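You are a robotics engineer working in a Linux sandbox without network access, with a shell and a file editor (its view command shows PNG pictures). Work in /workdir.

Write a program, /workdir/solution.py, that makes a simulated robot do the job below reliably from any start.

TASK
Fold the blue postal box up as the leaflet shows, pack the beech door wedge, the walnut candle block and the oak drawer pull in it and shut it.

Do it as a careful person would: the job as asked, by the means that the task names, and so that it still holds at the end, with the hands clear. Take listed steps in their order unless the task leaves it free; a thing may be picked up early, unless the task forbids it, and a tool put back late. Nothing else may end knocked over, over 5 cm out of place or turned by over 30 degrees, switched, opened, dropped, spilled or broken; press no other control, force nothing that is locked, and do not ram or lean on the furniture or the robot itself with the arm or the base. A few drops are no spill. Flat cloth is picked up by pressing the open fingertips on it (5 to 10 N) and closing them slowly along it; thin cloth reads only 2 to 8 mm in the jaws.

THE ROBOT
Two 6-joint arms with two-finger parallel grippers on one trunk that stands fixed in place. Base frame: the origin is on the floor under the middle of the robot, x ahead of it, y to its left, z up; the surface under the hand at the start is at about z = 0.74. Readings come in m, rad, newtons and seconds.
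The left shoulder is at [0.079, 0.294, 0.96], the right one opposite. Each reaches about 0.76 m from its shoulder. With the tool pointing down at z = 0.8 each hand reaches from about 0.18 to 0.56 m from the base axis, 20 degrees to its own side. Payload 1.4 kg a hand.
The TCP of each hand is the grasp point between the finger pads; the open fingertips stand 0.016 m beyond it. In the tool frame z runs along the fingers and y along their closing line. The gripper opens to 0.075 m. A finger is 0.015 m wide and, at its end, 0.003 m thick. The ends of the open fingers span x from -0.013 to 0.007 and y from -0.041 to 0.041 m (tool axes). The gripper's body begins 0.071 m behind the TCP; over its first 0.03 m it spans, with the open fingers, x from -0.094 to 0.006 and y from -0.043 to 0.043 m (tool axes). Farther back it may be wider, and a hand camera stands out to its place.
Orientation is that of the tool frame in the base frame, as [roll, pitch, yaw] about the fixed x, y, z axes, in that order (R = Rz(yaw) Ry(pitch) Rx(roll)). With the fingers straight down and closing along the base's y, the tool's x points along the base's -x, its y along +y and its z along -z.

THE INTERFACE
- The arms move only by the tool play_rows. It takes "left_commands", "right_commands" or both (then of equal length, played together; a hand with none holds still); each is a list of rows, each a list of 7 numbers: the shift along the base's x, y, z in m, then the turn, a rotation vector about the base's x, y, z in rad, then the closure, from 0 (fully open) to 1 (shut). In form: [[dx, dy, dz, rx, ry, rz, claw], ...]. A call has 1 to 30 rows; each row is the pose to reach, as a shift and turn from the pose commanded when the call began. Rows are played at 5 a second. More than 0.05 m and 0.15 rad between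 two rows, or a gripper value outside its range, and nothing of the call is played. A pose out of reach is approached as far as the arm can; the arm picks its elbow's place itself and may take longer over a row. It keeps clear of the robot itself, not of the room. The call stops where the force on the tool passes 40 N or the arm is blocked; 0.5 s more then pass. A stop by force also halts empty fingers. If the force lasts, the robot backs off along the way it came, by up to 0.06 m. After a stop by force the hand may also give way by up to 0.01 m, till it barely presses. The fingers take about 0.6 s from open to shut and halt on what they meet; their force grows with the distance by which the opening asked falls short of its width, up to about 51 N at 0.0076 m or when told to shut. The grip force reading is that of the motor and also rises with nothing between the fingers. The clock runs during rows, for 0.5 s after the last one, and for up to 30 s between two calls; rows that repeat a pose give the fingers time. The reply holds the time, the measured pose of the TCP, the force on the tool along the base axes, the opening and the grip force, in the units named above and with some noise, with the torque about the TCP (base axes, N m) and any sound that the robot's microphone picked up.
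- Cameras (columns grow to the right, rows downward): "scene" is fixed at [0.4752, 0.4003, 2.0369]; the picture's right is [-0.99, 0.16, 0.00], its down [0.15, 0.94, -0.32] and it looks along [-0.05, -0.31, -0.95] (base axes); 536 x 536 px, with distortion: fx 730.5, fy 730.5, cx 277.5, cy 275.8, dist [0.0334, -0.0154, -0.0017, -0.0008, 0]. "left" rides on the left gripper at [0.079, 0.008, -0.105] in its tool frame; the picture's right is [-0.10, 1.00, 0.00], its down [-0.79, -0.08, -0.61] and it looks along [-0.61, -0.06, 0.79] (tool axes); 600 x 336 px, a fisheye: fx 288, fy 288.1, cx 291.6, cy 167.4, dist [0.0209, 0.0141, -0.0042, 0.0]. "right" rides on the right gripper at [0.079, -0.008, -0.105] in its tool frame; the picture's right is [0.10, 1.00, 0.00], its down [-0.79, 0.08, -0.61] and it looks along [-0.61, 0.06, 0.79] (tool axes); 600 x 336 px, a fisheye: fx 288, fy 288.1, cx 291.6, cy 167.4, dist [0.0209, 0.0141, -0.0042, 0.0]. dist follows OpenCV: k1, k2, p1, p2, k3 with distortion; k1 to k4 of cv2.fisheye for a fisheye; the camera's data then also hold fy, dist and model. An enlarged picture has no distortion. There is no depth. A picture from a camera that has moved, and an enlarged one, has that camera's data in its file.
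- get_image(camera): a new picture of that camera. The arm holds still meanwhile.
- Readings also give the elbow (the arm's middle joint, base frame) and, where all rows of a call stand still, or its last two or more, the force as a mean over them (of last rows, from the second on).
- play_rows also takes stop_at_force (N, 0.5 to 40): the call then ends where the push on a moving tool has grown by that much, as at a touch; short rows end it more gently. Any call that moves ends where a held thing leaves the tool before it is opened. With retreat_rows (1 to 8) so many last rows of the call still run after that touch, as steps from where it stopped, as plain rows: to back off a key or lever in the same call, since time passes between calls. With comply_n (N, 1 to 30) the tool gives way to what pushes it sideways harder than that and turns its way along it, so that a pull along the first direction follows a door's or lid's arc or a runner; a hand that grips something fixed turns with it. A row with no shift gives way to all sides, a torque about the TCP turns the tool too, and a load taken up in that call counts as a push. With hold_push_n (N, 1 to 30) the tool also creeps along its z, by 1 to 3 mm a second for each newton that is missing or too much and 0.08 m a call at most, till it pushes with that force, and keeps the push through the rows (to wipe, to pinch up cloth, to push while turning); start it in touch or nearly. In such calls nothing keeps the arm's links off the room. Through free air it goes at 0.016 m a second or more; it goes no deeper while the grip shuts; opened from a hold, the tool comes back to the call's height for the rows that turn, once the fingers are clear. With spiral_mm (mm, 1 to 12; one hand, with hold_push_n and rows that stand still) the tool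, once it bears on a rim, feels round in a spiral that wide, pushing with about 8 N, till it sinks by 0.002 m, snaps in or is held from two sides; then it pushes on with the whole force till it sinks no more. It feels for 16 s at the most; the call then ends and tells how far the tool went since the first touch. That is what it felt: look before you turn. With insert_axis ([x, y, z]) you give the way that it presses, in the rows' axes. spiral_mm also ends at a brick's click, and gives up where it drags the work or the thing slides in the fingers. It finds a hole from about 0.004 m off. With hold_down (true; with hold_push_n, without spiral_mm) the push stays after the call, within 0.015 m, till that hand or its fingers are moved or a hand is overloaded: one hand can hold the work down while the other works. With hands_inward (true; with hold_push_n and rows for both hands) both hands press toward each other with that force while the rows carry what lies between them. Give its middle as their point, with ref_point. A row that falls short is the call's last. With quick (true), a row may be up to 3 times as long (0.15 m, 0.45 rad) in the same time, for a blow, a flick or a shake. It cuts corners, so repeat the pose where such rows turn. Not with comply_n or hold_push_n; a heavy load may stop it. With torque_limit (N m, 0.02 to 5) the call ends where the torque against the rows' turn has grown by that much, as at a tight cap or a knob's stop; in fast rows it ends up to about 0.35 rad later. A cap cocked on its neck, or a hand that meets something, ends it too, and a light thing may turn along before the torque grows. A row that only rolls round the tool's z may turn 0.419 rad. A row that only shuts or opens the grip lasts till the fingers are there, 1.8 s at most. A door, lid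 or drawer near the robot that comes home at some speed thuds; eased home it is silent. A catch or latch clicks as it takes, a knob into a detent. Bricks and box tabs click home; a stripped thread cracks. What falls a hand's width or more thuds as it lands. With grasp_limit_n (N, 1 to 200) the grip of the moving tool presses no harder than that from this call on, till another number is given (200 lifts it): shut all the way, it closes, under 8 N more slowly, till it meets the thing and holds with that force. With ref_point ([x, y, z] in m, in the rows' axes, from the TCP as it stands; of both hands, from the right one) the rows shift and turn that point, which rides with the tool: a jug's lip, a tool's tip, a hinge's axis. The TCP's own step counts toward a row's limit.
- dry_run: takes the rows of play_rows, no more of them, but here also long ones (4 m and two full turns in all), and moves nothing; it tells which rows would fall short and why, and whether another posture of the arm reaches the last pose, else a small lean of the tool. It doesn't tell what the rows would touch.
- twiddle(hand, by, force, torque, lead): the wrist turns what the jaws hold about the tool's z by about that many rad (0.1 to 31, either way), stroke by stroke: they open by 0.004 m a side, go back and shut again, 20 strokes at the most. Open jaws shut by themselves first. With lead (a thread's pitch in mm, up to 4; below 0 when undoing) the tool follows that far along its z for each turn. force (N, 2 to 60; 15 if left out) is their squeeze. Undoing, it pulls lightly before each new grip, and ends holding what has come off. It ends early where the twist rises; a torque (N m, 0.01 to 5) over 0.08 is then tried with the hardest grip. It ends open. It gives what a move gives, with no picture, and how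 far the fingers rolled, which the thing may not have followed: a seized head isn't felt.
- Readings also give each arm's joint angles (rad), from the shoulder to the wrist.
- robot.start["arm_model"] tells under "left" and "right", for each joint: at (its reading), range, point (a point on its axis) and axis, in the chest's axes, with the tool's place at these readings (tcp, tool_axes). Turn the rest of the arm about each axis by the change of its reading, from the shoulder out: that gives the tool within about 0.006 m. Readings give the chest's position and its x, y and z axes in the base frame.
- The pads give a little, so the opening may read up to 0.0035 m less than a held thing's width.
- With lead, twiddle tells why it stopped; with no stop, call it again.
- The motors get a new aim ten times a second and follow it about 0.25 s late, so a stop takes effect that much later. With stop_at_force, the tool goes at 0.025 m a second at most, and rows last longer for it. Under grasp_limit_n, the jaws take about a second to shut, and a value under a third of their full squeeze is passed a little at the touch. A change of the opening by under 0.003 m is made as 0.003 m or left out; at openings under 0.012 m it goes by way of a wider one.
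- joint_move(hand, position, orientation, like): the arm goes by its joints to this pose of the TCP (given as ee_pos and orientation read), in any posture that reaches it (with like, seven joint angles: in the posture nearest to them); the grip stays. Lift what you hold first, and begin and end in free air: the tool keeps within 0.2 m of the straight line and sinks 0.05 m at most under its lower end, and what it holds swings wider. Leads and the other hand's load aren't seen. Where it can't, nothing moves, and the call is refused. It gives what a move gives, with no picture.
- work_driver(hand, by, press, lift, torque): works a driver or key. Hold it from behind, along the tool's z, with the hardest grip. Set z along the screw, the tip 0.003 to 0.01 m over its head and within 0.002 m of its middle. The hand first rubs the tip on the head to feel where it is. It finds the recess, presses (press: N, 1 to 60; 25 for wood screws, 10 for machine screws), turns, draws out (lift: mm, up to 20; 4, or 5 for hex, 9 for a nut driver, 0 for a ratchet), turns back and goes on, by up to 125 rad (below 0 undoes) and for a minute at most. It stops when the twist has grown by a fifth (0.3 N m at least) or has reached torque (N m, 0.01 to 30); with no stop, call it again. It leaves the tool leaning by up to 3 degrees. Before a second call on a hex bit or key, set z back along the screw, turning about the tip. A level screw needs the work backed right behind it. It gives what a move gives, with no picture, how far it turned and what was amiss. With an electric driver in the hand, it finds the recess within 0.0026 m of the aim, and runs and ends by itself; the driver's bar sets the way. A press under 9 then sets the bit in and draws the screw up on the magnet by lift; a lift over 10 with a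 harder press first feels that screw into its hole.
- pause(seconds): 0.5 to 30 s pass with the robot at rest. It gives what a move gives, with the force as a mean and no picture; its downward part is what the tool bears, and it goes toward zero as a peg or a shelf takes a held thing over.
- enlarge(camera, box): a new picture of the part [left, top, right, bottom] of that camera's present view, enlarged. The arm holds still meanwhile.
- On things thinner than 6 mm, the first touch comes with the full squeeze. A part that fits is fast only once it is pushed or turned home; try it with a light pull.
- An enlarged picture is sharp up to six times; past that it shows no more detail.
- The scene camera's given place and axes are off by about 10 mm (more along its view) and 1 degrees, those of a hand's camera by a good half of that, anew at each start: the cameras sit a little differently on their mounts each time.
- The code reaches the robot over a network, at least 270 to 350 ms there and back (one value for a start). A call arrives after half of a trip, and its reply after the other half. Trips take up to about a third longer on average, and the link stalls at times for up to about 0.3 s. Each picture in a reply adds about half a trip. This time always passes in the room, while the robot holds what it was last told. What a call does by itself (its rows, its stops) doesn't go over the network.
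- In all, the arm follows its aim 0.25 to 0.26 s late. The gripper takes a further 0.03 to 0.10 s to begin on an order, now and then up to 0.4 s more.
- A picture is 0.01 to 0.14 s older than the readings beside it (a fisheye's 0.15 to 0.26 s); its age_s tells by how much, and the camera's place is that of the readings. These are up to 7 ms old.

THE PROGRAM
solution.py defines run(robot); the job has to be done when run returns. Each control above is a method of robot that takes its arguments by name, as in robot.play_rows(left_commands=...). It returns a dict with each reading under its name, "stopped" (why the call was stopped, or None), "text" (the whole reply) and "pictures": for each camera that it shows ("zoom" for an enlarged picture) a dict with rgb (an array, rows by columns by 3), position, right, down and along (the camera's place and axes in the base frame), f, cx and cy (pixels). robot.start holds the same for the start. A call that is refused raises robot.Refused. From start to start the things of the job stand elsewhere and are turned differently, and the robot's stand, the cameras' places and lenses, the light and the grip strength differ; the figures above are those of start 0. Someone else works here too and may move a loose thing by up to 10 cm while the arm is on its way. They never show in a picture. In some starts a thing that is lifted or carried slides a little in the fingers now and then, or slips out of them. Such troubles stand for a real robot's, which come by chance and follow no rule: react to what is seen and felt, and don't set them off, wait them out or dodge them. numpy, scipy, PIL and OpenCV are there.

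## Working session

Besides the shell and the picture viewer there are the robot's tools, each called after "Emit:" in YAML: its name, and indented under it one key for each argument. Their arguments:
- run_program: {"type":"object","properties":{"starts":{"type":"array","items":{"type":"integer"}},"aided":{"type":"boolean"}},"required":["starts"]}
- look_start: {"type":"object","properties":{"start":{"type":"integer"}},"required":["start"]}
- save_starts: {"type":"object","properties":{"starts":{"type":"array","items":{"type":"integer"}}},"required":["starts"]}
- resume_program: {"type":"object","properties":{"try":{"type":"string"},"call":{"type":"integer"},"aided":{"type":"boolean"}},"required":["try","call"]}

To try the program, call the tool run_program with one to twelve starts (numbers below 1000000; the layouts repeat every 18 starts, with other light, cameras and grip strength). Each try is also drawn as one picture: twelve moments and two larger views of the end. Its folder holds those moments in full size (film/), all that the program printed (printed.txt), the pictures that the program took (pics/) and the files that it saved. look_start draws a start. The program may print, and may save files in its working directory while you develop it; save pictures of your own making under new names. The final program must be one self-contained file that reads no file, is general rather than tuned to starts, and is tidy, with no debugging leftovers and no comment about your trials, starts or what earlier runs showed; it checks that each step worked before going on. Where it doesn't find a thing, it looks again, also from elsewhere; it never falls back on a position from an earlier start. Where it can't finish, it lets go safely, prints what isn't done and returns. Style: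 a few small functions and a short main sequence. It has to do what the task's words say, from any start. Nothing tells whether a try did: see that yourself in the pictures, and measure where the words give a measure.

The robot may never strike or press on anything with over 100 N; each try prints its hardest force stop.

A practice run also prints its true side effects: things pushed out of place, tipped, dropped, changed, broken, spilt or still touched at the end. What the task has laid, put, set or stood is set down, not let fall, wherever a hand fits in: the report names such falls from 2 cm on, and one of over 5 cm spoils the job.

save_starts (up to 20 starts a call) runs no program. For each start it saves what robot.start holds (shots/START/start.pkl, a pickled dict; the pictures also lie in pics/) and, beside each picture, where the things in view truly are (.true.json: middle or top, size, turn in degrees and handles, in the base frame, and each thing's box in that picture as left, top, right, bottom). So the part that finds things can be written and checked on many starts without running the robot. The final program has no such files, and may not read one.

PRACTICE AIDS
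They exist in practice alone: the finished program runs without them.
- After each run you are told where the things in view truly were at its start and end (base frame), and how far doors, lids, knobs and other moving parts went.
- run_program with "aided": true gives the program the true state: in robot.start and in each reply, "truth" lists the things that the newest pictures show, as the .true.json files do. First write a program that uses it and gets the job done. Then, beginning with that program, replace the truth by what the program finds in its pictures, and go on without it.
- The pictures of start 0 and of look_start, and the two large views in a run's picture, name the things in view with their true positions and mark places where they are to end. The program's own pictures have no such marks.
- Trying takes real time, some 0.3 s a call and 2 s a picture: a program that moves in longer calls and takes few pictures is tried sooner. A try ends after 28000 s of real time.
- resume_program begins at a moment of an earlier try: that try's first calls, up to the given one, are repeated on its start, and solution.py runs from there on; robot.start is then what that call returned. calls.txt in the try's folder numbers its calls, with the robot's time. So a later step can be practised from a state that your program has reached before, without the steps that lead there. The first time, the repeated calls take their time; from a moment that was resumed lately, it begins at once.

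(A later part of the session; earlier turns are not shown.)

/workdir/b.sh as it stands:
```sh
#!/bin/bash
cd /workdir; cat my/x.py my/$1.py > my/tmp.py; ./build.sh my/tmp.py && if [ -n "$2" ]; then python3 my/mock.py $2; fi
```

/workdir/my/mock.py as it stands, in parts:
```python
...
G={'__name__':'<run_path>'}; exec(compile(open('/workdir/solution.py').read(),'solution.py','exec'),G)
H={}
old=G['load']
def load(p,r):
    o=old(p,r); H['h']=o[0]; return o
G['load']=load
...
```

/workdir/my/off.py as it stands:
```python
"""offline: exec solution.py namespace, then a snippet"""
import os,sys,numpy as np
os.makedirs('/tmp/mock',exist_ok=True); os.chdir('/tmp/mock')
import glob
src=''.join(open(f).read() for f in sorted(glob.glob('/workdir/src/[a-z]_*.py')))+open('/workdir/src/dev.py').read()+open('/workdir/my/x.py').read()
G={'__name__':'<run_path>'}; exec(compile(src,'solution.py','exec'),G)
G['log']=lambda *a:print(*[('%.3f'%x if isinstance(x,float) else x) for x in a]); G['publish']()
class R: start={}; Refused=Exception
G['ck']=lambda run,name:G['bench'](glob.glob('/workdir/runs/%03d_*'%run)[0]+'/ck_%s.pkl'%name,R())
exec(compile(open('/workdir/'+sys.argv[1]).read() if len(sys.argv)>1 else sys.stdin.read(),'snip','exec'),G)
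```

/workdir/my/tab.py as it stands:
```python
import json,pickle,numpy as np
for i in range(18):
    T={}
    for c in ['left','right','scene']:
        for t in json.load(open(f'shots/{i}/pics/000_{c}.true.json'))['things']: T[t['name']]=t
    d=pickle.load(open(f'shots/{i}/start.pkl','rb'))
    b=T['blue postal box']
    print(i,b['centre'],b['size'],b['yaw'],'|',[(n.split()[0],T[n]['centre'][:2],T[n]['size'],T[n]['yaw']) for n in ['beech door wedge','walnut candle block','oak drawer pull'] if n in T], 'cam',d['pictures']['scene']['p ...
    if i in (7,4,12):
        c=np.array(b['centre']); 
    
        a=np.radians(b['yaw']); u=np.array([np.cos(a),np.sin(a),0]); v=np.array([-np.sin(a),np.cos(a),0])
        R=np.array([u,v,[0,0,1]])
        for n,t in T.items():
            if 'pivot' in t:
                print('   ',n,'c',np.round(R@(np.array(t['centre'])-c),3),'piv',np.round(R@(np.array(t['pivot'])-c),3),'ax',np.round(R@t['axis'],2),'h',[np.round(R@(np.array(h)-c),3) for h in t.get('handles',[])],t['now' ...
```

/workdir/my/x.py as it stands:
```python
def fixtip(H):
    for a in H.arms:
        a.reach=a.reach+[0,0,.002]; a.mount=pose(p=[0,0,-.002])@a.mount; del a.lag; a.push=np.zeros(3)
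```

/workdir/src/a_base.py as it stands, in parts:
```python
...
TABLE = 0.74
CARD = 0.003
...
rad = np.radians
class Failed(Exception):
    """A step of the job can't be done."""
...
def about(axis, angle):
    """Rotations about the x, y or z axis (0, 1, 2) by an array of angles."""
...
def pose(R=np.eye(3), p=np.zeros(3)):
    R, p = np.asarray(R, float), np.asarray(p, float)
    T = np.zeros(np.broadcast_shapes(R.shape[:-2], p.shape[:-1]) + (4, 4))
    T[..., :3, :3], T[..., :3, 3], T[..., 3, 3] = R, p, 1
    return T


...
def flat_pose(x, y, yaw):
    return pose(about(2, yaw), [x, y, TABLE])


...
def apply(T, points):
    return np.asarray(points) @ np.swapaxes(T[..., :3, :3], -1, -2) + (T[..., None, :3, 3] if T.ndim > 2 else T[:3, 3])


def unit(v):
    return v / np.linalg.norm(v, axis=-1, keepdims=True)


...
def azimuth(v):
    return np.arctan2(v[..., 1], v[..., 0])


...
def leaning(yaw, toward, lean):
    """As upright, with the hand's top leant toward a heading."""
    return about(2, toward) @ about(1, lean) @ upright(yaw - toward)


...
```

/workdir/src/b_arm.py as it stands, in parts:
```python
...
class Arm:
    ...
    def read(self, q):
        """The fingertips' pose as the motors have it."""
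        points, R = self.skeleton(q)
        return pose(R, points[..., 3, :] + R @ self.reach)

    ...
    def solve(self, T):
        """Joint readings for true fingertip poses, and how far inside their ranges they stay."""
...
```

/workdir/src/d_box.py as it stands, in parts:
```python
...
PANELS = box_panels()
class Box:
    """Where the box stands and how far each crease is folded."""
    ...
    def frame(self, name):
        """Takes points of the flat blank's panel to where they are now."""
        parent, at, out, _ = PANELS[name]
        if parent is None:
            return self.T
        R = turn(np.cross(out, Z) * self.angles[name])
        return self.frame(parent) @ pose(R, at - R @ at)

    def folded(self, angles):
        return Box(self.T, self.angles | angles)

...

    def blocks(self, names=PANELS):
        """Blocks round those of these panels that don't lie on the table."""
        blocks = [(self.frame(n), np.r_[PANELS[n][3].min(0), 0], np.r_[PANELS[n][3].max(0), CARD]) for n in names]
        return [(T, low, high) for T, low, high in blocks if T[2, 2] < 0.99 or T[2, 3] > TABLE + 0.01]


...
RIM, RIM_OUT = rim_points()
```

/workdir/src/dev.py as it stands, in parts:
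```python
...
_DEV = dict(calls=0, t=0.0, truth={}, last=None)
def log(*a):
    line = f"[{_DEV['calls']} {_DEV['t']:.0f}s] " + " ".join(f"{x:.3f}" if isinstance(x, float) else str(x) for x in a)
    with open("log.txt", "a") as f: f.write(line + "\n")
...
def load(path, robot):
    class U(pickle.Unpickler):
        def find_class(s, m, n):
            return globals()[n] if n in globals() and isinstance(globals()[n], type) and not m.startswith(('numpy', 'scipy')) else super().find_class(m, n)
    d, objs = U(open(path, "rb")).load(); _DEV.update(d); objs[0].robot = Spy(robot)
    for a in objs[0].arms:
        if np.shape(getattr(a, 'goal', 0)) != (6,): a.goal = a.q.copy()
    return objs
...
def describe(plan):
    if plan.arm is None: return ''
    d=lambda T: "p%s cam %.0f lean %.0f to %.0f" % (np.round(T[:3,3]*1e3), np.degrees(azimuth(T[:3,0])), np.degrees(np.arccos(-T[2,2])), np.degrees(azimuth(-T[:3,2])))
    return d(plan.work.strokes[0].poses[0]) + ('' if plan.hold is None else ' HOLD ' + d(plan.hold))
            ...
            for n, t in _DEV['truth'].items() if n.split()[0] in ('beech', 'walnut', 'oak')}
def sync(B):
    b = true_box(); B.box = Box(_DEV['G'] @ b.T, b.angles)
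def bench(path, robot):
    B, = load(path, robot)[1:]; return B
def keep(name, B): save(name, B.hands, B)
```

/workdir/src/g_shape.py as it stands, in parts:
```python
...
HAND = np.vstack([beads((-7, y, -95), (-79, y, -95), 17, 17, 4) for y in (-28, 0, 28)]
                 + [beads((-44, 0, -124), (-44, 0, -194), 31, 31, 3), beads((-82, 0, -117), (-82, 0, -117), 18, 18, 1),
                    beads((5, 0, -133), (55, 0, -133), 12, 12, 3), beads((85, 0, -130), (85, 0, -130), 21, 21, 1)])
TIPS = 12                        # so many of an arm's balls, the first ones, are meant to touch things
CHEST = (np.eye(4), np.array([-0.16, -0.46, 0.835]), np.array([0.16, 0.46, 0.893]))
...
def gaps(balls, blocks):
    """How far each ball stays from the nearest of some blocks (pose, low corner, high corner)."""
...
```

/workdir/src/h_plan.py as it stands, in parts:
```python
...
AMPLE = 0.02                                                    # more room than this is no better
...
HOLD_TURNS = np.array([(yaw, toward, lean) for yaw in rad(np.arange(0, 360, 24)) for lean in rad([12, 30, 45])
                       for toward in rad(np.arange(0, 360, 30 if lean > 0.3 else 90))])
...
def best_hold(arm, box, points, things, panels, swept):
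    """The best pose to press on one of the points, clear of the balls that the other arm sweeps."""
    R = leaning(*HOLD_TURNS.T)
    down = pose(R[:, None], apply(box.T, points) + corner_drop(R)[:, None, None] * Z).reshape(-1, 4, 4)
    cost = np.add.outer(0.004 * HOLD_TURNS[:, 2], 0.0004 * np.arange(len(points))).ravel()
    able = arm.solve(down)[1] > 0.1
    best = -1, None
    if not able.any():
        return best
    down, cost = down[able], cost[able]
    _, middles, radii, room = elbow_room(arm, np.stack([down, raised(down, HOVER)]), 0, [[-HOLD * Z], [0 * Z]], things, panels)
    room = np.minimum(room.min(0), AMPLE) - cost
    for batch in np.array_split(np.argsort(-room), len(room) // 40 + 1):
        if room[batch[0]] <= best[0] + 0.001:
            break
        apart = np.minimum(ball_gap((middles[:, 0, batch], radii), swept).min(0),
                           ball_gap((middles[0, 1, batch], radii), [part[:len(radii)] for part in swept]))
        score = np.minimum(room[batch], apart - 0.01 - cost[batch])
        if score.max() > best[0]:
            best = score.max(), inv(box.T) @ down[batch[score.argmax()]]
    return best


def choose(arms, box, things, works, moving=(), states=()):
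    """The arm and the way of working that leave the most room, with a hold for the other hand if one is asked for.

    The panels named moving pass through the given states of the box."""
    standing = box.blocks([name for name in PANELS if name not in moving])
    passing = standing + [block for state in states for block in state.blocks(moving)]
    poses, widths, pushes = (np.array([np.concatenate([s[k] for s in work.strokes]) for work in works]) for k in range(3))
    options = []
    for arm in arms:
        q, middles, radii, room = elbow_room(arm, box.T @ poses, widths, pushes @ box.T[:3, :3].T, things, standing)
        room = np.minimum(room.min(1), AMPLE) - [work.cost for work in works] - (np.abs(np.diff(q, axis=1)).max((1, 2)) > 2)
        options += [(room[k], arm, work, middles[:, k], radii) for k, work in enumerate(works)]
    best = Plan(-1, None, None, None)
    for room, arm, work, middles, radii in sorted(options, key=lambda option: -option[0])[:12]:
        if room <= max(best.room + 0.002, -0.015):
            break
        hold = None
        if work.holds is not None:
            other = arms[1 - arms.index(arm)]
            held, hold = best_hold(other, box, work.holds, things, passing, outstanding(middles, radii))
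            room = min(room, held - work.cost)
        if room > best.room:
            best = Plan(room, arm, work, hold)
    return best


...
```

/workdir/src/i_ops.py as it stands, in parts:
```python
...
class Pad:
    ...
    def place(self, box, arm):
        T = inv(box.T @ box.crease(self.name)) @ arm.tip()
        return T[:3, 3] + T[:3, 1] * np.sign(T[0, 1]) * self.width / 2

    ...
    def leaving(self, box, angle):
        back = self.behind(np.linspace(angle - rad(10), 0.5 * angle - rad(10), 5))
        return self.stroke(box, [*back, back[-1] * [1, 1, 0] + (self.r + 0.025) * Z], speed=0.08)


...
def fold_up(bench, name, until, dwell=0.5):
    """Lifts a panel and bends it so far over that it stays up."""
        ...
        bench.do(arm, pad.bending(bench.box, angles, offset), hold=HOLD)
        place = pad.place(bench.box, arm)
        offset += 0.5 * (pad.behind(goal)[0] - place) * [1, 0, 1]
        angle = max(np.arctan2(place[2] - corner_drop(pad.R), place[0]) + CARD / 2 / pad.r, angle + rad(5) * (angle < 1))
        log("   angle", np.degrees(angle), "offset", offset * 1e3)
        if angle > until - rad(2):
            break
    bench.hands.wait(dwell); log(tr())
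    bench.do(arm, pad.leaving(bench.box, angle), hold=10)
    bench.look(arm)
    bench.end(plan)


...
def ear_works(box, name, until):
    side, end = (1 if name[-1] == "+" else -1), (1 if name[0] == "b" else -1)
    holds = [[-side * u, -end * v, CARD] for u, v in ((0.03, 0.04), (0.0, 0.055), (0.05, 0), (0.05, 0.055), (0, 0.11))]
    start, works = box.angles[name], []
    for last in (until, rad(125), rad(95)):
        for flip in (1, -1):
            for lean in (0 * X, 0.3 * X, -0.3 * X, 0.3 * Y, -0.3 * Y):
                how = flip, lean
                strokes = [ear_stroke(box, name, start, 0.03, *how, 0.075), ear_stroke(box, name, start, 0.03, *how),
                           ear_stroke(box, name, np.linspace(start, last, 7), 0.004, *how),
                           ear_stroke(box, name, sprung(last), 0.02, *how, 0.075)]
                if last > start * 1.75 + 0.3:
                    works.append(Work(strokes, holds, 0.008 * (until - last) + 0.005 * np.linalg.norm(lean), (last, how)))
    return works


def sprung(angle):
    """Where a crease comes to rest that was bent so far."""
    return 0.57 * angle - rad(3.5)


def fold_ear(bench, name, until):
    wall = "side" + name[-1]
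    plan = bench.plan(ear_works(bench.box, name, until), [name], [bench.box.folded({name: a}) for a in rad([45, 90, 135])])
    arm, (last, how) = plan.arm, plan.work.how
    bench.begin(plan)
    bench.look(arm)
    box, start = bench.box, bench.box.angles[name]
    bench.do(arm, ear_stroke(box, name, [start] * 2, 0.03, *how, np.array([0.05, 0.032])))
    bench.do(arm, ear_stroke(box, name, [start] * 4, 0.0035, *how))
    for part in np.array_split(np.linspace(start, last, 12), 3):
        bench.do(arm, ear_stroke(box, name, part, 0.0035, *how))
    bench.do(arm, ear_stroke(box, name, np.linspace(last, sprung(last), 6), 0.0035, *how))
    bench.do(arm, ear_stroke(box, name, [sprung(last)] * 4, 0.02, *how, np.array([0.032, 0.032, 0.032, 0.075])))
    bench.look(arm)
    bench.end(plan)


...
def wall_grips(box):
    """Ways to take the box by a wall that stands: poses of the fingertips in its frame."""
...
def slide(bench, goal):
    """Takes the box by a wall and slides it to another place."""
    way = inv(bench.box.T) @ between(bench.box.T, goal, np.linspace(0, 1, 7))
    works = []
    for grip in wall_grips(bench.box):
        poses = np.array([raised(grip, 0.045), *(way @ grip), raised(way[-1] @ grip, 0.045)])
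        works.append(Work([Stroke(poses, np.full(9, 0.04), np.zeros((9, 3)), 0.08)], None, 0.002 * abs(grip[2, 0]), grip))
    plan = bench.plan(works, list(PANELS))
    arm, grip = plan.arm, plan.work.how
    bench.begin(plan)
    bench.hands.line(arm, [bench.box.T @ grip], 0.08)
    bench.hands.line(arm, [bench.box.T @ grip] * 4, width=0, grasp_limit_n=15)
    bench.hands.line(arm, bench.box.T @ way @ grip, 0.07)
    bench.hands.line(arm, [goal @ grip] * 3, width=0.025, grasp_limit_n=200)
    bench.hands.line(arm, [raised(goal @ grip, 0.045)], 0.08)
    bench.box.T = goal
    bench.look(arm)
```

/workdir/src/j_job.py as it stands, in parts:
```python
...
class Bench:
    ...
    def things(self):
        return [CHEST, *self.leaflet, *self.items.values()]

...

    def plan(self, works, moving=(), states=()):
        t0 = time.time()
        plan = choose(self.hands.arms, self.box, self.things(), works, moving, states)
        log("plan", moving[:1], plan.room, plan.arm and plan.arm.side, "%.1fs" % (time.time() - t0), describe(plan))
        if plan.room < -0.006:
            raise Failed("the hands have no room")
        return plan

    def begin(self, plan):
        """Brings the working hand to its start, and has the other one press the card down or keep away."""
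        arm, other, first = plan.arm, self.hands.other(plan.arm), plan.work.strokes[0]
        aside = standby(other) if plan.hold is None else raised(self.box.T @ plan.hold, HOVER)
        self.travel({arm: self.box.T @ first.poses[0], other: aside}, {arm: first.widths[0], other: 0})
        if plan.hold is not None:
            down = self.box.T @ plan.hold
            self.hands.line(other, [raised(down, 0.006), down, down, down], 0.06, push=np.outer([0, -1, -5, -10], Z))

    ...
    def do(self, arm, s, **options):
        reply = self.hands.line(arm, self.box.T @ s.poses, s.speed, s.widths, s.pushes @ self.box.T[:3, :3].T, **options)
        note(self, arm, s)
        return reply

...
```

View /workdir/my/top0.png

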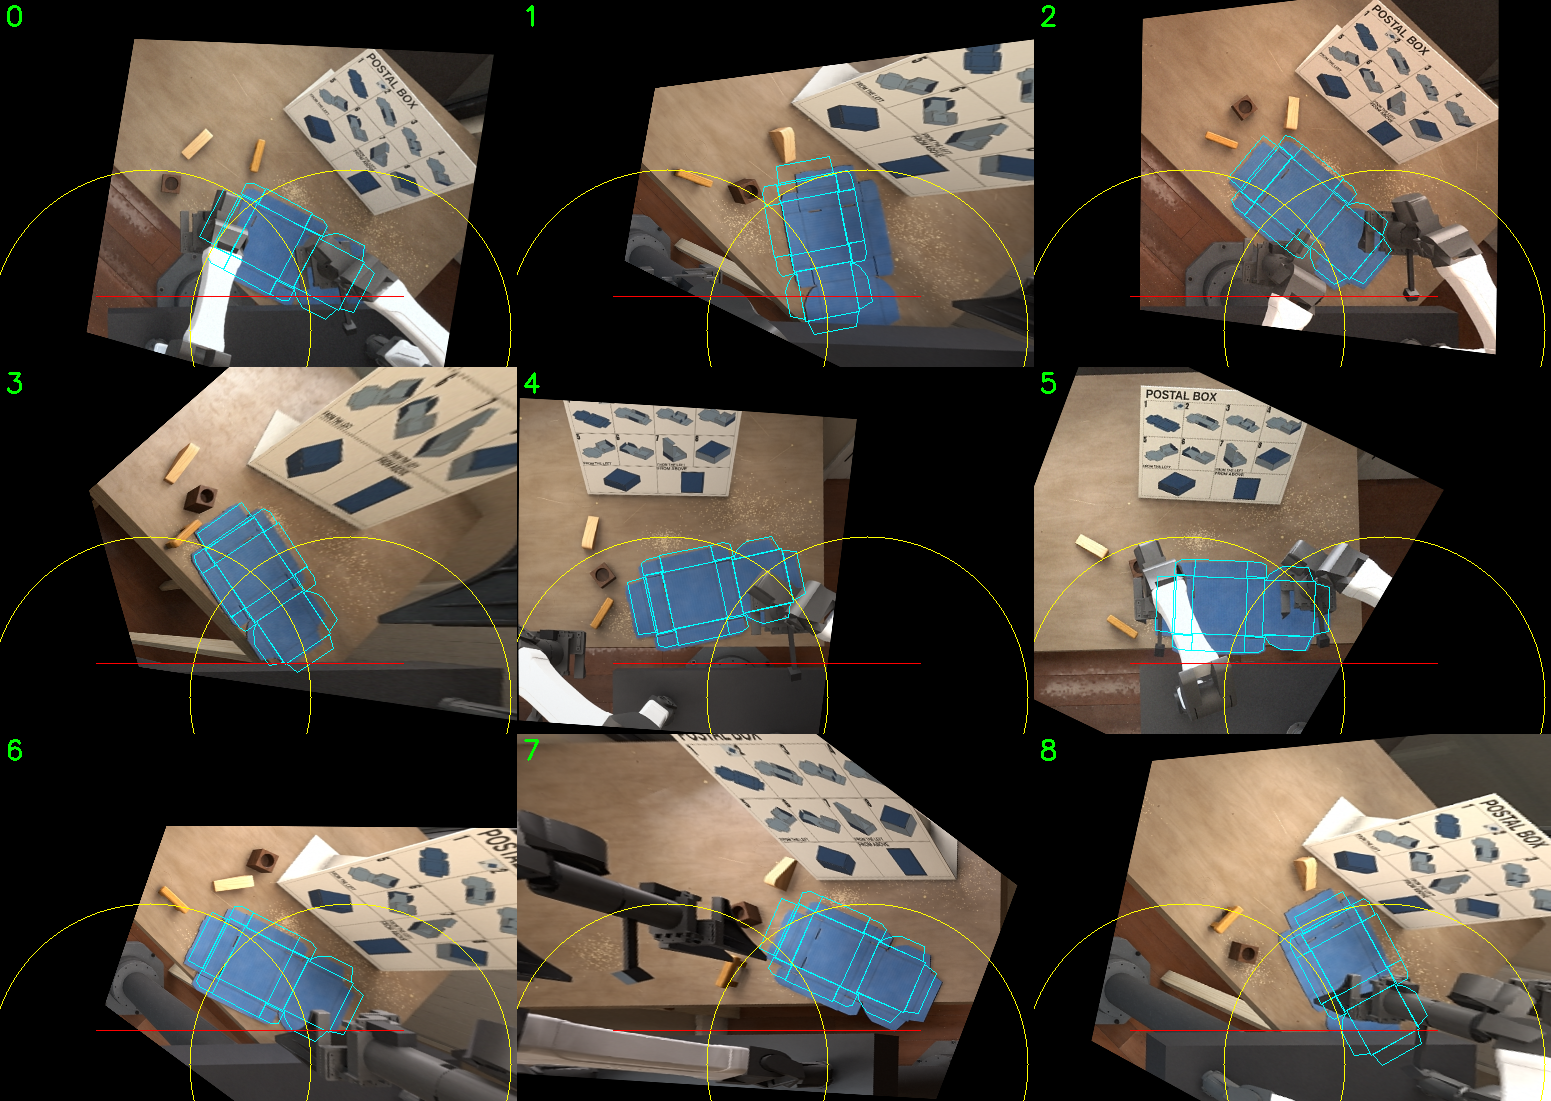

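View /workdir/my/top1.png

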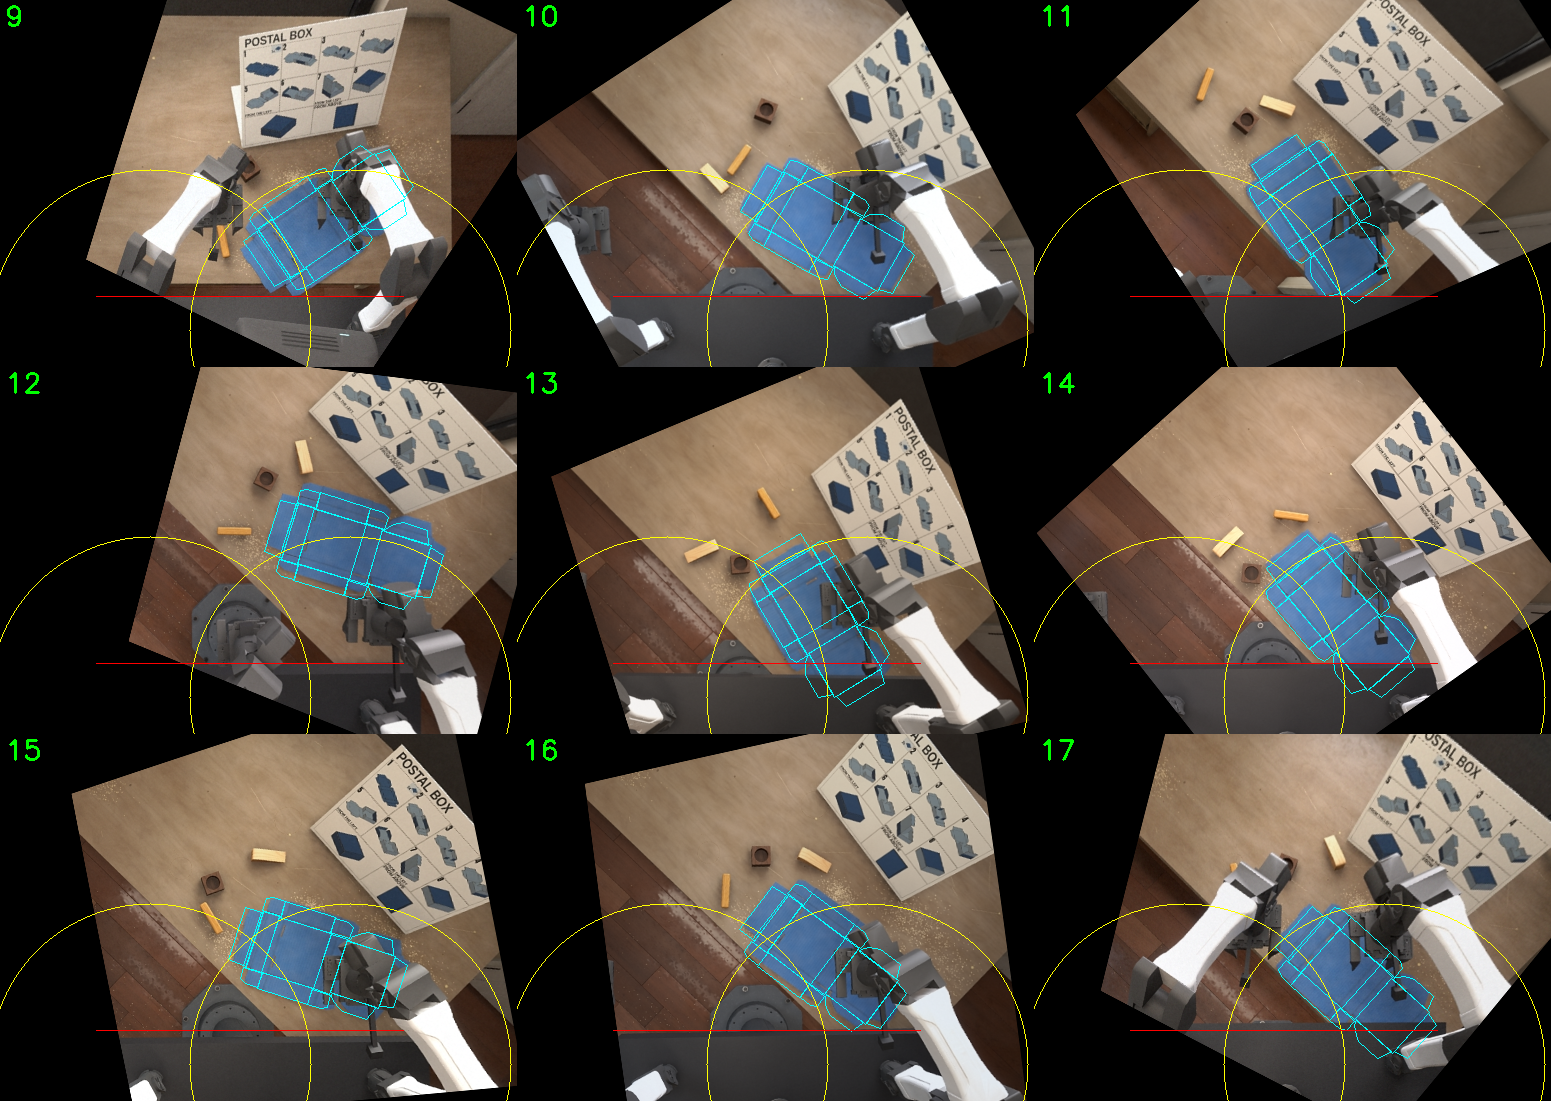

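```bash
cd /workdir && python3 my/tab.py | grep -v "^ " | cut -c1-150; ls my
```

```text
0 [0.325, -0.053, 0.741] [0.173, 0.163, 0.003] 152.0 | [('beech', [0.636, 0.159], [0.1, 0.032, 0.028], 133.0), ('walnut', [0.519, 0.24], [0.054, 0.054
1 [0.38, -0.143, 0.741] [0.173, 0.163, 0.003] 101.0 | [('beech', [0.633, 0.01], [0.1, 0.032, 0.028], -156.0), ('walnut', [0.5, 0.126], [0.054, 0.054, 
2 [0.459, -0.03, 0.741] [0.173, 0.163, 0.003] 140.0 | [('beech', [0.726, -0.023], [0.1, 0.032, 0.028], -10.0), ('walnut', [0.742, 0.121], [0.054, 0.05
3 [0.441, -0.014, 0.741] [0.173, 0.163, 0.003] 124.0 | [('beech', [0.748, 0.218], [0.1, 0.032, 0.028], 150.0), ('walnut', [0.643, 0.159], [0.054, 0.05
4 [0.365, 0.217, 0.741] [0.173, 0.163, 0.003] -168.0 | [('beech', [0.561, 0.518], [0.1, 0.032, 0.028], -9.0), ('walnut', [0.432, 0.48], [0.054, 0.054,
5 [0.333, 0.193, 0.741] [0.173, 0.163, 0.003] 178.0 | [('beech', [0.522, 0.565], [0.1, 0.032, 0.028], 56.0), ('walnut', [0.455, 0.424], [0.054, 0.054,
6 [0.357, -0.019, 0.741] [0.173, 0.163, 0.003] 153.0 | [('beech', [0.608, 0.043], [0.1, 0.032, 0.028], 100.0), ('walnut', [0.675, -0.045], [0.054, 0.0
7 [0.405, -0.182, 0.741] [0.173, 0.163, 0.003] 156.0 | [('beech', [0.664, -0.032], [0.1, 0.032, 0.028], -19.0), ('walnut', [0.533, 0.073], [0.054, 0.0
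8 [0.375, -0.195, 0.741] [0.173, 0.163, 0.003] 119.0 | [('beech', [0.622, -0.089], [0.1, 0.032, 0.028], -160.0), ('walnut', [0.384, 0.106], [0.054, 0.
9 [0.363, -0.183, 0.741] [0.173, 0.163, 0.003] -146.0 | [('beech', [0.443, 0.173], [0.1, 0.032, 0.028], 166.0), ('walnut', [0.563, -0.005], [0.054, 0.
10 [0.39, -0.125, 0.741] [0.173, 0.163, 0.003] 150.0 | [('beech', [0.502, 0.155], [0.1, 0.032, 0.028], 41.0), ('walnut', [0.701, 0.004], [0.054, 0.054
11 [0.445, -0.078, 0.741] [0.173, 0.163, 0.003] 125.0 | [('beech', [0.728, 0.017], [0.1, 0.032, 0.028], 66.0), ('walnut', [0.68, 0.112], [0.054, 0.054
12 [0.518, -0.247, 0.741] [0.173, 0.163, 0.003] 163.0 | [('beech', [0.759, -0.153], [0.1, 0.032, 0.028], 9.0), ('walnut', [0.694, -0.04], [0.054, 0.05
13 [0.347, -0.127, 0.741] [0.173, 0.163, 0.003] 121.0 | [('beech', [0.519, 0.201], [0.1, 0.032, 0.028], 113.0), ('walnut', [0.481, 0.086], [0.054, 0.0
14 [0.352, -0.131, 0.741] [0.173, 0.163, 0.003] 130.0 | [('beech', [0.511, 0.159], [0.1, 0.032, 0.028], -44.0), ('walnut', [0.419, 0.092], [0.054, 0.0
15 [0.393, -0.14, 0.741] [0.173, 0.163, 0.003] 162.0 | [('beech', [0.681, -0.042], [0.1, 0.032, 0.028], -94.0), ('walnut', [0.602, 0.124], [0.054, 0.0
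16 [0.416, -0.118, 0.741] [0.173, 0.163, 0.003] 143.0 | [('beech', [0.653, -0.133], [0.1, 0.032, 0.028], -117.0), ('walnut', [0.668, 0.026], [0.054, 0
17 [0.345, -0.17, 0.741] [0.173, 0.163, 0.003] 138.0 | [('beech', [0.683, -0.159], [0.1, 0.032, 0.028], 18.0), ('walnut', [0.635, -0.013], [0.054, 0.0
O6.pkl
a.png
an1.py
an10.py
an2.py
an3.py
an4.py
an5.py
an6.py
an7.py
an8.py
an9.py
b.png
blank.png
blank.py
cam.py
e10.py
e11.py
e2.py
e3.py
e4.py
e5.py
e6.py
e7.py
e8.py
e9.py
ex1.py
exp1.py
fit.py
kin.py
l.sh
m1.py
mock.py
mont0.png
mont1.png
off.py
t1.py
tab.py
tmp.py
top.py
top0.png
top1.png
x.py
z.py
```

```bash
cd /workdir && python3 - <<'E'
s=open('src/i_ops.py').read()
s=s.replace('''    holds = [[-side * u, -end * v, CARD] for u, v in ((0.03, 0.04), (0.0, 0.055), (0.05, 0), (0.05, 0.055), (0, 0.11))]
''','''    holds = [[u, v, CARD] for u, v in ((-0.03 * side, -0.04 * end), (0, -0.11 * end), (0.05, -0.17), (-0.05, -0.17),
                                       (0.06, 0.18), (-0.06, 0.18), (0.06, 0.27), (-0.06, 0.27))]
''')
open('src/i_ops.py','w').write(s)
E
cat > my/m1.py <<'E'
B=ck(32,'side+'); ang=dict(B.box.angles)
for yaw in (120,150,180):
  for x in (.33,.37,.41,.45):
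    row=''
    for y in (.04,-.02,-.08,-.14):
        out=[]
        for name in ('front ear+','front ear-','back ear+','back ear-'):
          r=[]
          for a0,last in ((0,160),(0,95),(50,160)):
            box=Box(flat_pose(x,y,rad(yaw)),ang|{name:rad(a0)})
            works=[w._replace(cost=0) for w in ear_works(box,name,rad(160)) if abs(w.how[0]-rad(last))<.01]
            r.append(choose(B.hands.arms,box,[CHEST],works,[name],[box.folded({name:a}) for a in rad([45,90,135])]).room)
          out.append('%4.0f/%3.0f'%(max(r[0]*1e3,-20),max(min(r[1:])*1e3,-20)))
        row+=''.join(out)+' |'
    print(yaw,x,row)
E
time python3 my/off.py my/m1.py
```

```text
120 0.33   15/ 15   4/  4 -20/-10 -10/  9 |  10/ 16  -7/  0 -20/-10 -19/ -3 |  17/ 17 -20/-15 -20/-10 -20/-20 |  17/ 17 -20/  0 -20/-20 -20/-20 |
120 0.37   17/ 17   4/  4 -15/  4  -9/ 16 |  13/ 13 -20/-20 -14/  4 -12/  0 |  12/ 12 -20/-12 -14/  7 -20/-20 |  12/ 12 -20/  2 -20/ -6 -20/-20 |
120 0.41   19/ 19 -20/-20  11/ 11  -5/ 18 |  17/ 17 -20/-20   9/  9 -20/ -0 |  16/ 16 -20/-10   2/  9 -20/-20 | -20/  8 -20/  3   2/  8 -20/-20 |
120 0.45   19/ 19 -20/-20  16/ 16 -12/  9 |  15/ 15 -20/-20  16/ 16 -20/ -4 | -20/-20 -20/-20  16/ 16 -20/-20 | -20/ -8 -20/-20  16/ 16 -20/-20 |
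150 0.33   -3/  6  17/ 17 -20/-20  10/ 15 |  10/ 16  16/ 16 -20/-20 -20/ 15 |  16/ 16 -13/ 11 -20/-20  -6/ -6 |  16/ 16 -20/  9 -20/-20   8/  8 |
150 0.37   14/ 17  17/ 17   6/  9  14/ 16 |  18/ 18   3/  3   6/ 10 -13/-13 |  18/ 18 -20/  5   6/  6   3/  4 |  18/ 18 -20/ -6 -20/-20  10/ 10 |
150 0.41   19/ 19  -5/ -5  17/ 17 -20/  9 |  19/ 19 -20/-20  17/ 17  -9/ -9 |  19/ 19 -20/-20  12/ 12   6/  6 |  19/ 19 -20/-11 -20/-11  11/ 11 |
150 0.45   19/ 19 -20/-20  17/ 17 -20/-20 |  19/ 19 -20/-20  16/ 16  -7/ -7 |  19/ 19 -20/-20 -20/  5   7/  7 |  19/ 19 -20/-20 -20/-13  12/ 12 |
180 0.33  -20/ -6  19/ 19  -4/  5  12/ 16 |  -7/  4  18/ 18 -12/  5  19/ 19 |  -1/ 16  10/ 16 -20/-14  17/ 17 | -10/  5   7/ 16 -20/-20  17/ 17 |
180 0.37  -11/ 14  19/ 19   9/ 17  17/ 17 |   1/ 17  19/ 19  -4/ 17  19/ 19 |  10/ 17  14/ 16 -11/-11  19/ 19 |   8/ 17  -5/ -5 -20/-20  18/ 17 |
180 0.41   -4/ -4  19/ 19  16/ 16  13/ 16 |   8/ 17  19/ 19  -3/  4  19/ 19 |  17/ 17 -20/-20  -3/ -3  19/ 19 |  17/ 17  -1/ -1  -6/ -6  19/ 19 |
180 0.45   11/ 11  15/ 18  15/ 17 -20/-20 |   8/  8 -20/-20   5/  5  -5/  1 |  17/ 17 -20/-20   9/  9  19/ 19 |  17/ 17 -20/-20  11/ 11  19/ 19 |
real	1m23.220s
user	1m16.231s
sys	0m6.621s
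```

```bash
cd /workdir && python3 - <<'E'
s=open('src/h_plan.py').read()
s=s.replace('''def choose(arms, box, things, works, moving=(), states=()):''','''def joined(works):
    """The poses, openings and pushes of each work, as arrays."""
    return [np.array([np.concatenate([s[k] for s in work.strokes]) for work in works]) for k in range(3)]


def hopes(arms, places, works):
    """For each place of the box, the most room that the joints and the robot's chest leave to any of the works."""
    poses, widths, pushes = joined(works)
    best = np.full(len(places), -1.0)
    for arm in arms:
        T = places[:, None, None] @ poses
        q, margin = arm.solve(T)
        room = (np.minimum(margin, 2.25 - q[..., 2]) - 0.03) / 10
        room = np.minimum(room, gaps((apply(T, HAND[EXTREMES, :3]), HAND[EXTREMES, 3]), [CHEST]).min(-1) - 0.008)
        best = np.maximum(best, (np.minimum(room.min(-1), AMPLE) - [work.cost for work in works]).max(-1))
    return best


def choose(arms, box, things, works, moving=(), states=()):''')
s=s.replace('''    poses, widths, pushes = (np.array([np.concatenate([s[k] for s in work.strokes]) for work in works]) for k in range(3))
''','''    poses, widths, pushes = joined(works)
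''')
open('src/h_plan.py','w').write(s)
s=open('src/g_shape.py').read()
s=s.replace('TIPS = 12 ','EXTREMES = [3, 11, 14, 19]       # the balls of a hand that stand out farthest\nTIPS = 12 ')
open('src/g_shape.py','w').write(s)
s=open('src/d_box.py').read()
s=s.replace('''    def blocks(self, names=PANELS):''','''    def corners(self, names=PANELS):
        """Of these panels, in the box's frame."""
        local = Box(np.eye(4), self.angles)
        return np.vstack([apply(local.frame(n), np.c_[PANELS[n][3], 0 * PANELS[n][3][:, 0]]) for n in names])

    def blocks(self, names=PANELS):''')
open('src/d_box.py','w').write(s)
s=open('src/j_job.py').read()
a=s.index('    def plan('); b=s.index('    def begin(')
s=s[:a]+'''    def on_table(self, points):
        """How far points lie inside the part of the table that is known to be there."""
        edges = unit(np.roll(self.table, -1, 0) - self.table)
        inward = edges[:, ::-1] * [-1, 1]
        return (points[..., :2] @ inward.T - (self.table * inward).sum(1)).min(-1)

    def plan_at(self, T, works, moving=(), states=()):
        """The best plan with the box standing at T."""
        holds = [None if w.holds is None else np.array(w.holds)[self.on_table(apply(T, w.holds)) > 0.01] for w in works]
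        works = [w._replace(holds=points) for w, points in zip(works, holds)]
        return choose(self.hands.arms, Box(T, self.box.angles), self.things(), works, moving, [Box(T, s.angles) for s in states])

    def places(self, turns):
        """Where the box can slide to in a straight line, the nearest first, and how far that is."""
        here = np.r_[self.box.T[:2, 3], azimuth(self.box.T[:3, 0])]
        grid = np.stack(np.meshgrid(np.arange(0.28, 0.54, 0.02), np.arange(-0.27, 0.28, 0.03), here[2] + rad(turns)), -1).reshape(-1, 3)
        grid = grid[self.on_table(apply(flat_pose(*grid.T), 0.8 * self.box.corners(["floor"]))).min(-1) > 0]
        corners = self.box.corners()
        rim = np.vstack([corners, (corners + np.roll(corners, 1, 0)) / 2])
        way = flat_pose(*np.linspace(here + 0 * grid, grid, 7).T)
        clear = gaps((apply(way, rim), 0), [*self.leaflet, *self.items.values()]).min(-1)
        grid = grid[(clear >= np.minimum(clear[:, :1], [0] + [0.015] * 5 + [0.025]) - 0.001).all(1)]
        far = np.linalg.norm((grid - here) * [1, 1, 0.2], axis=1)
        return flat_pose(*grid[np.argsort(far)].T), np.sort(far)

    def plan(self, works, moving=(), states=(), enough=0.008):
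        """The best plan, if need be after the box is moved to a better place."""
        t0 = time.time()
        plan = self.plan_at(self.box.T, works, moving, states)
        if plan.room < enough:
            best = plan.room + 0.003, None
            places, far = self.places(np.arange(-60, 61, 12) if wall_grips(self.box) else np.zeros(1))
            hope = np.minimum(hopes(self.hands.arms, places, works), 0.014) - 0.03 * far
            for k in np.argsort(-hope)[:40]:
                if hope[k] < best[0] + 0.002:
                    break
                score = min(self.plan_at(places[k], works, moving, states).room, 0.014) - 0.03 * far[k]
                if score > best[0]:
                    best = score, places[k]
            log("search", plan.room, len(places), best[0], "%.1fs" % (time.time() - t0))
            if best[1] is not None:
                slide(self, best[1])
                plan = self.plan_at(self.box.T, works, moving, states)
        log("plan", moving[:1], plan.room, plan.arm and plan.arm.side, "%.1fs" % (time.time() - t0), describe(plan))
        if plan.room < -0.006:
            raise Failed("the hands have no room")
        return plan

'''+s[b:]
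open('src/j_job.py','w').write(s)
s=open('src/a_base.py').read()
s=s.replace('return pose(about(2, yaw), [x, y, TABLE])','return pose(about(2, yaw), np.stack([x, y, TABLE + 0 * x], -1))')
open('src/a_base.py','w').write(s)
s=open('src/i_ops.py').read()
s=s.replace('plan = bench.plan(works, list(PANELS))','plan = bench.plan(works, list(PANELS), enough=-1)')
s=s.replace('''    bench.box.T = goal
''','''    bench.box.T = goal
    log("slid to", goal[:2, 3], np.degrees(azimuth(goal[:3, 0])))
''')
open('src/i_ops.py','w').write(s)
s=open('src/h_plan.py').read()
s=s.replace('''    R = leaning(*HOLD_TURNS.T)
''','''    if not len(points):
        return -1, None
    R = leaning(*HOLD_TURNS.T)
''')
open('src/h_plan.py','w').write(s)
s=open('src/dev.py').read()
s=s.replace('''    B, = load(path, robot)[1:]; return B''','''    B, = load(path, robot)[1:]
    if not hasattr(B, 'table'): B.table = hull(np.vstack([apply(flat_pose(.357,-.019,rad(153)), RIM), [T[:3,3] for T,a,b in B.items.values()], [apply(T, [x,0,0]) for T,a,b in B.leaflet for x in (-.21,.21)]]))
    return B
def hull(P):
    return cv2.convexHull(np.float32(P[:, :2]))[:, 0].astype(float)''')
s=s.replace('''def sync(B):
''','''def sync(B):
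    if _DEV.get('mock'): return
''')
open('src/dev.py','w').write(s)
s=open('my/mock.py').read()
s=s.replace("o=old(p,r); H['h']=o[0]; return o","o=old(p,r); H['h']=o[0]; G['_DEV']['mock']=True; return o")
open('my/mock.py','w').write(s)
s=open('src/i_ops.py').read()
s=s.replace('''    bench.do(arm, pad.leaving(bench.box, angle), hold=10)
''','''    bench.do(arm, pad.leaving(bench.box, angle), hold=10)
    bench.box.angles[name] = sprung(angle)
''')
s=s.replace('''np.array([0.032, 0.032, 0.032, 0.075])))
''','''np.array([0.032, 0.032, 0.032, 0.075])))
    bench.box.angles[name] = sprung(last)
''')
open('src/i_ops.py','w').write(s)
E
cat > my/e12.py <<'E'
def main(robot):
    B=bench('/workdir/runs/032_start6/ck_side-.pkl',robot)
    plan=B.plan; B.plan=lambda *a,**k: plan(*a,enough=-1)
    fold_up(B,'side+',rad(144),25); del B.plan; keep('walls',B)
    for name in ('front ear+','front ear-'):
        fold_ear(B,name,rad(160)); keep(name,B)
E
./b.sh e12 70 | grep -v " at \[" | cut -c1-200 | grep -v angle
```

```text
[86 186s] plan ['side+'] 0.007 right 2.3s p[124. -45.  55.] cam 93 lean 30 to 81 HOLD p[-49. -63.   6.] cam 116 lean 30 to -91
[86 186s] route 0.100 3.221 0.000
[107 45s] box [0.392, -0.037, 0.741] yaw 152.0 tilt 0 side-=83.0?
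[109 51s] CHECKPOINT walls call 109
[109 51s] plan ['front ear+'] 0.017 left 0.2s p[  86. -112.   75.] cam 90 lean 0 to -180 HOLD p[-60. 180.   3.] cam -56 lean 12 to -151
[109 51s] route 0.100 1.913 0.000
[119 80s] CHECKPOINT front ear+ call 119
[119 80s] search -1 184 0.013 0.7s
[119 80s] plan ['floor'] 0.020 left 0.0s p[ 86. -40.  76.] cam -90 lean 0 to -180
[119 80s] route 0.100 2.044 0.000
[125 93s] slid to [ 0.34 -0.03] 151.440
[125 93s] plan ['front ear-'] 0.017 left 1.1s p[ -87. -122.   75.] cam -90 lean 0 to -180 HOLD p[-60. 180.   4.] cam -8 lean 12 to -151
[125 93s] route 0.100 1.903 0.000
[135 120s] CHECKPOINT front ear- call 135
```

Emit:
resume_program:
  try: "032_start6"
  call: 86
  aided: true

```text
start 6: the program ran to its end; ended at 341 s after 49 calls; force stops 0; side effects: none; picture: runs/033_start6/film.png
truly, at the start (base frame, m): blue postal box middle [0.357, -0.019, 0.741], turned 153.0 degrees; beech door wedge middle [0.608, 0.043, 0.754], turned 100.0 degrees; blue postal box inside top [0.356, -0.02, 0.743], turned 153.0 degrees; walnut candle block middle [0.675, -0.045, 0.754], turned 155.0 degrees; oak drawer pull middle [0.562, 0.226, 0.754], turned 47.0 degrees; blue postal box right front ear middle [0.305, 0.128, 0.741], turned to -0.0 degrees (shut 90.0, open 0.0); blue postal box front wall middle [0.405, 0.077, 0.741], turned to -0.0 degrees (shut 90.0, open 0.0); blue postal box wall top middle [0.418, 0.103, 0.741], turned to -0.0 degrees (shut 90.0, open 0.0); blue postal box right side middle [0.256, 0.032, 0.741], turned to 0.0 degrees (shut 90.0, open 0.0); blue postal box inner wall middle [0.431, 0.128, 0.741], turned to -0.0 degrees (shut 90.0, open 0.0); blue postal box back wall middle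 [0.308, -0.115, 0.741], turned to -0.0 degrees (shut 90.0, open 0.0); blue postal box lid middle [0.262, -0.206, 0.741], turned to 0.0 degrees (shut 90.0, open 0.0); blue postal box left back ear middle [0.409, -0.165, 0.741], turned to 0.0 degrees (shut 90.0, open 0.0); blue postal box left lid wing middle [0.352, -0.254, 0.741], turned to 0.0 degrees (shut 90.0, open 0.0); blue postal box right back ear middle [0.209, -0.064, 0.741], turned to 0.0 degrees (shut 90.0, open 0.0); blue postal box right lid wing middle [0.17, -0.163, 0.741], turned to 0.0 degrees (shut 90.0, open 0.0)
truly, at the end (base frame, m): blue postal box middle [0.367, -0.028, 0.742], turned 157.0 degrees; beech door wedge middle [0.608, 0.043, 0.754], turned 100.0 degrees; blue postal box inside top [0.367, -0.029, 0.743], turned 157.0 degrees; walnut candle block middle [0.675, -0.045, 0.754], turned 155.0 degrees; oak drawer pull middle [0.562, 0.226, 0.754], turned 47.0 degrees; blue postal box left front ear middle [0.456, 0.024, 0.771], turned to 81.5 degrees (shut 90.0, open 0.0); blue postal box left lid wing middle [0.378, -0.263, 0.742], turned to 0.5 degrees (shut 90.0, open 0.0); blue postal box left back ear middle [0.409, -0.161, 0.767], turned to -0.4 degrees (shut 90.0, open 0.0); blue postal box lid middle [0.286, -0.221, 0.741], turned to 0.0 degrees (shut 90.0, open 0.0); blue postal box front wall middle [0.409, 0.071, 0.742], turned to 0.1 degrees (shut 90.0, open 0.0); blue postal box left side middle [0.451, -0.063, 0.767], turned to 81.1 degrees (shut 90.0, open 0.0); blue postal box wall top middle [0.42, 0.098, 0.742], turned to -0.0 degrees (shut 90.0, open 0.0); blue postal box right front ear middle [0.344, 0.07, 0.769], turned to 84.0 degrees (shut 90.0, open 0.0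); blue postal box back wall middle [0.326, -0.127, 0.742], turned to -0.0 degrees (shut 90.0, open 0.0); blue postal box inner wall middle [0.431, 0.124, 0.742], turned to -0.0 degrees (shut 90.0, open 0.0); blue postal box lid flap middle [0.248, -0.31, 0.742], turned to 0.0 degrees (shut 90.0, open 0.0)
truly, parts that move: blue postal box right front ear turns from 90 (shut) to 0 (open) degrees: -0 at the start, -17.6 to 156.6 on the way, 84 at the end; blue postal box front wall turns from 90 (shut) to 0 (open) degrees: -0 at the start, -0 to 0.2 on the way, 0.1 at the end; blue postal box wall top turns from 90 (shut) to 0 (open) degrees: -0 at the start, -0 to -0 on the way, -0 at the end; blue postal box right side turns from 90 (shut) to 0 (open) degrees: 0 at the start, 0 to 142.4 on the way, 85.2 at the end; blue postal box inner wall turns from 90 (shut) to 0 (open) degrees: -0 at the start, -0 to -0 on the way, -0 at the end; blue postal box back wall turns from 90 (shut) to 0 (open) degrees: -0 at the start, -0.1 to 0.2 on the way, -0 at the end; blue postal box lid turns from 90 (shut) to 0 (open) degrees: 0 at the start, -0.1 to 0.1 on the way, 0 at the end; blue postal box left back ear turns from 90 (shut) to 0 (open) degrees: 0 at the start, -11.2 to 0.2 on the way, -0.4 at the end
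```

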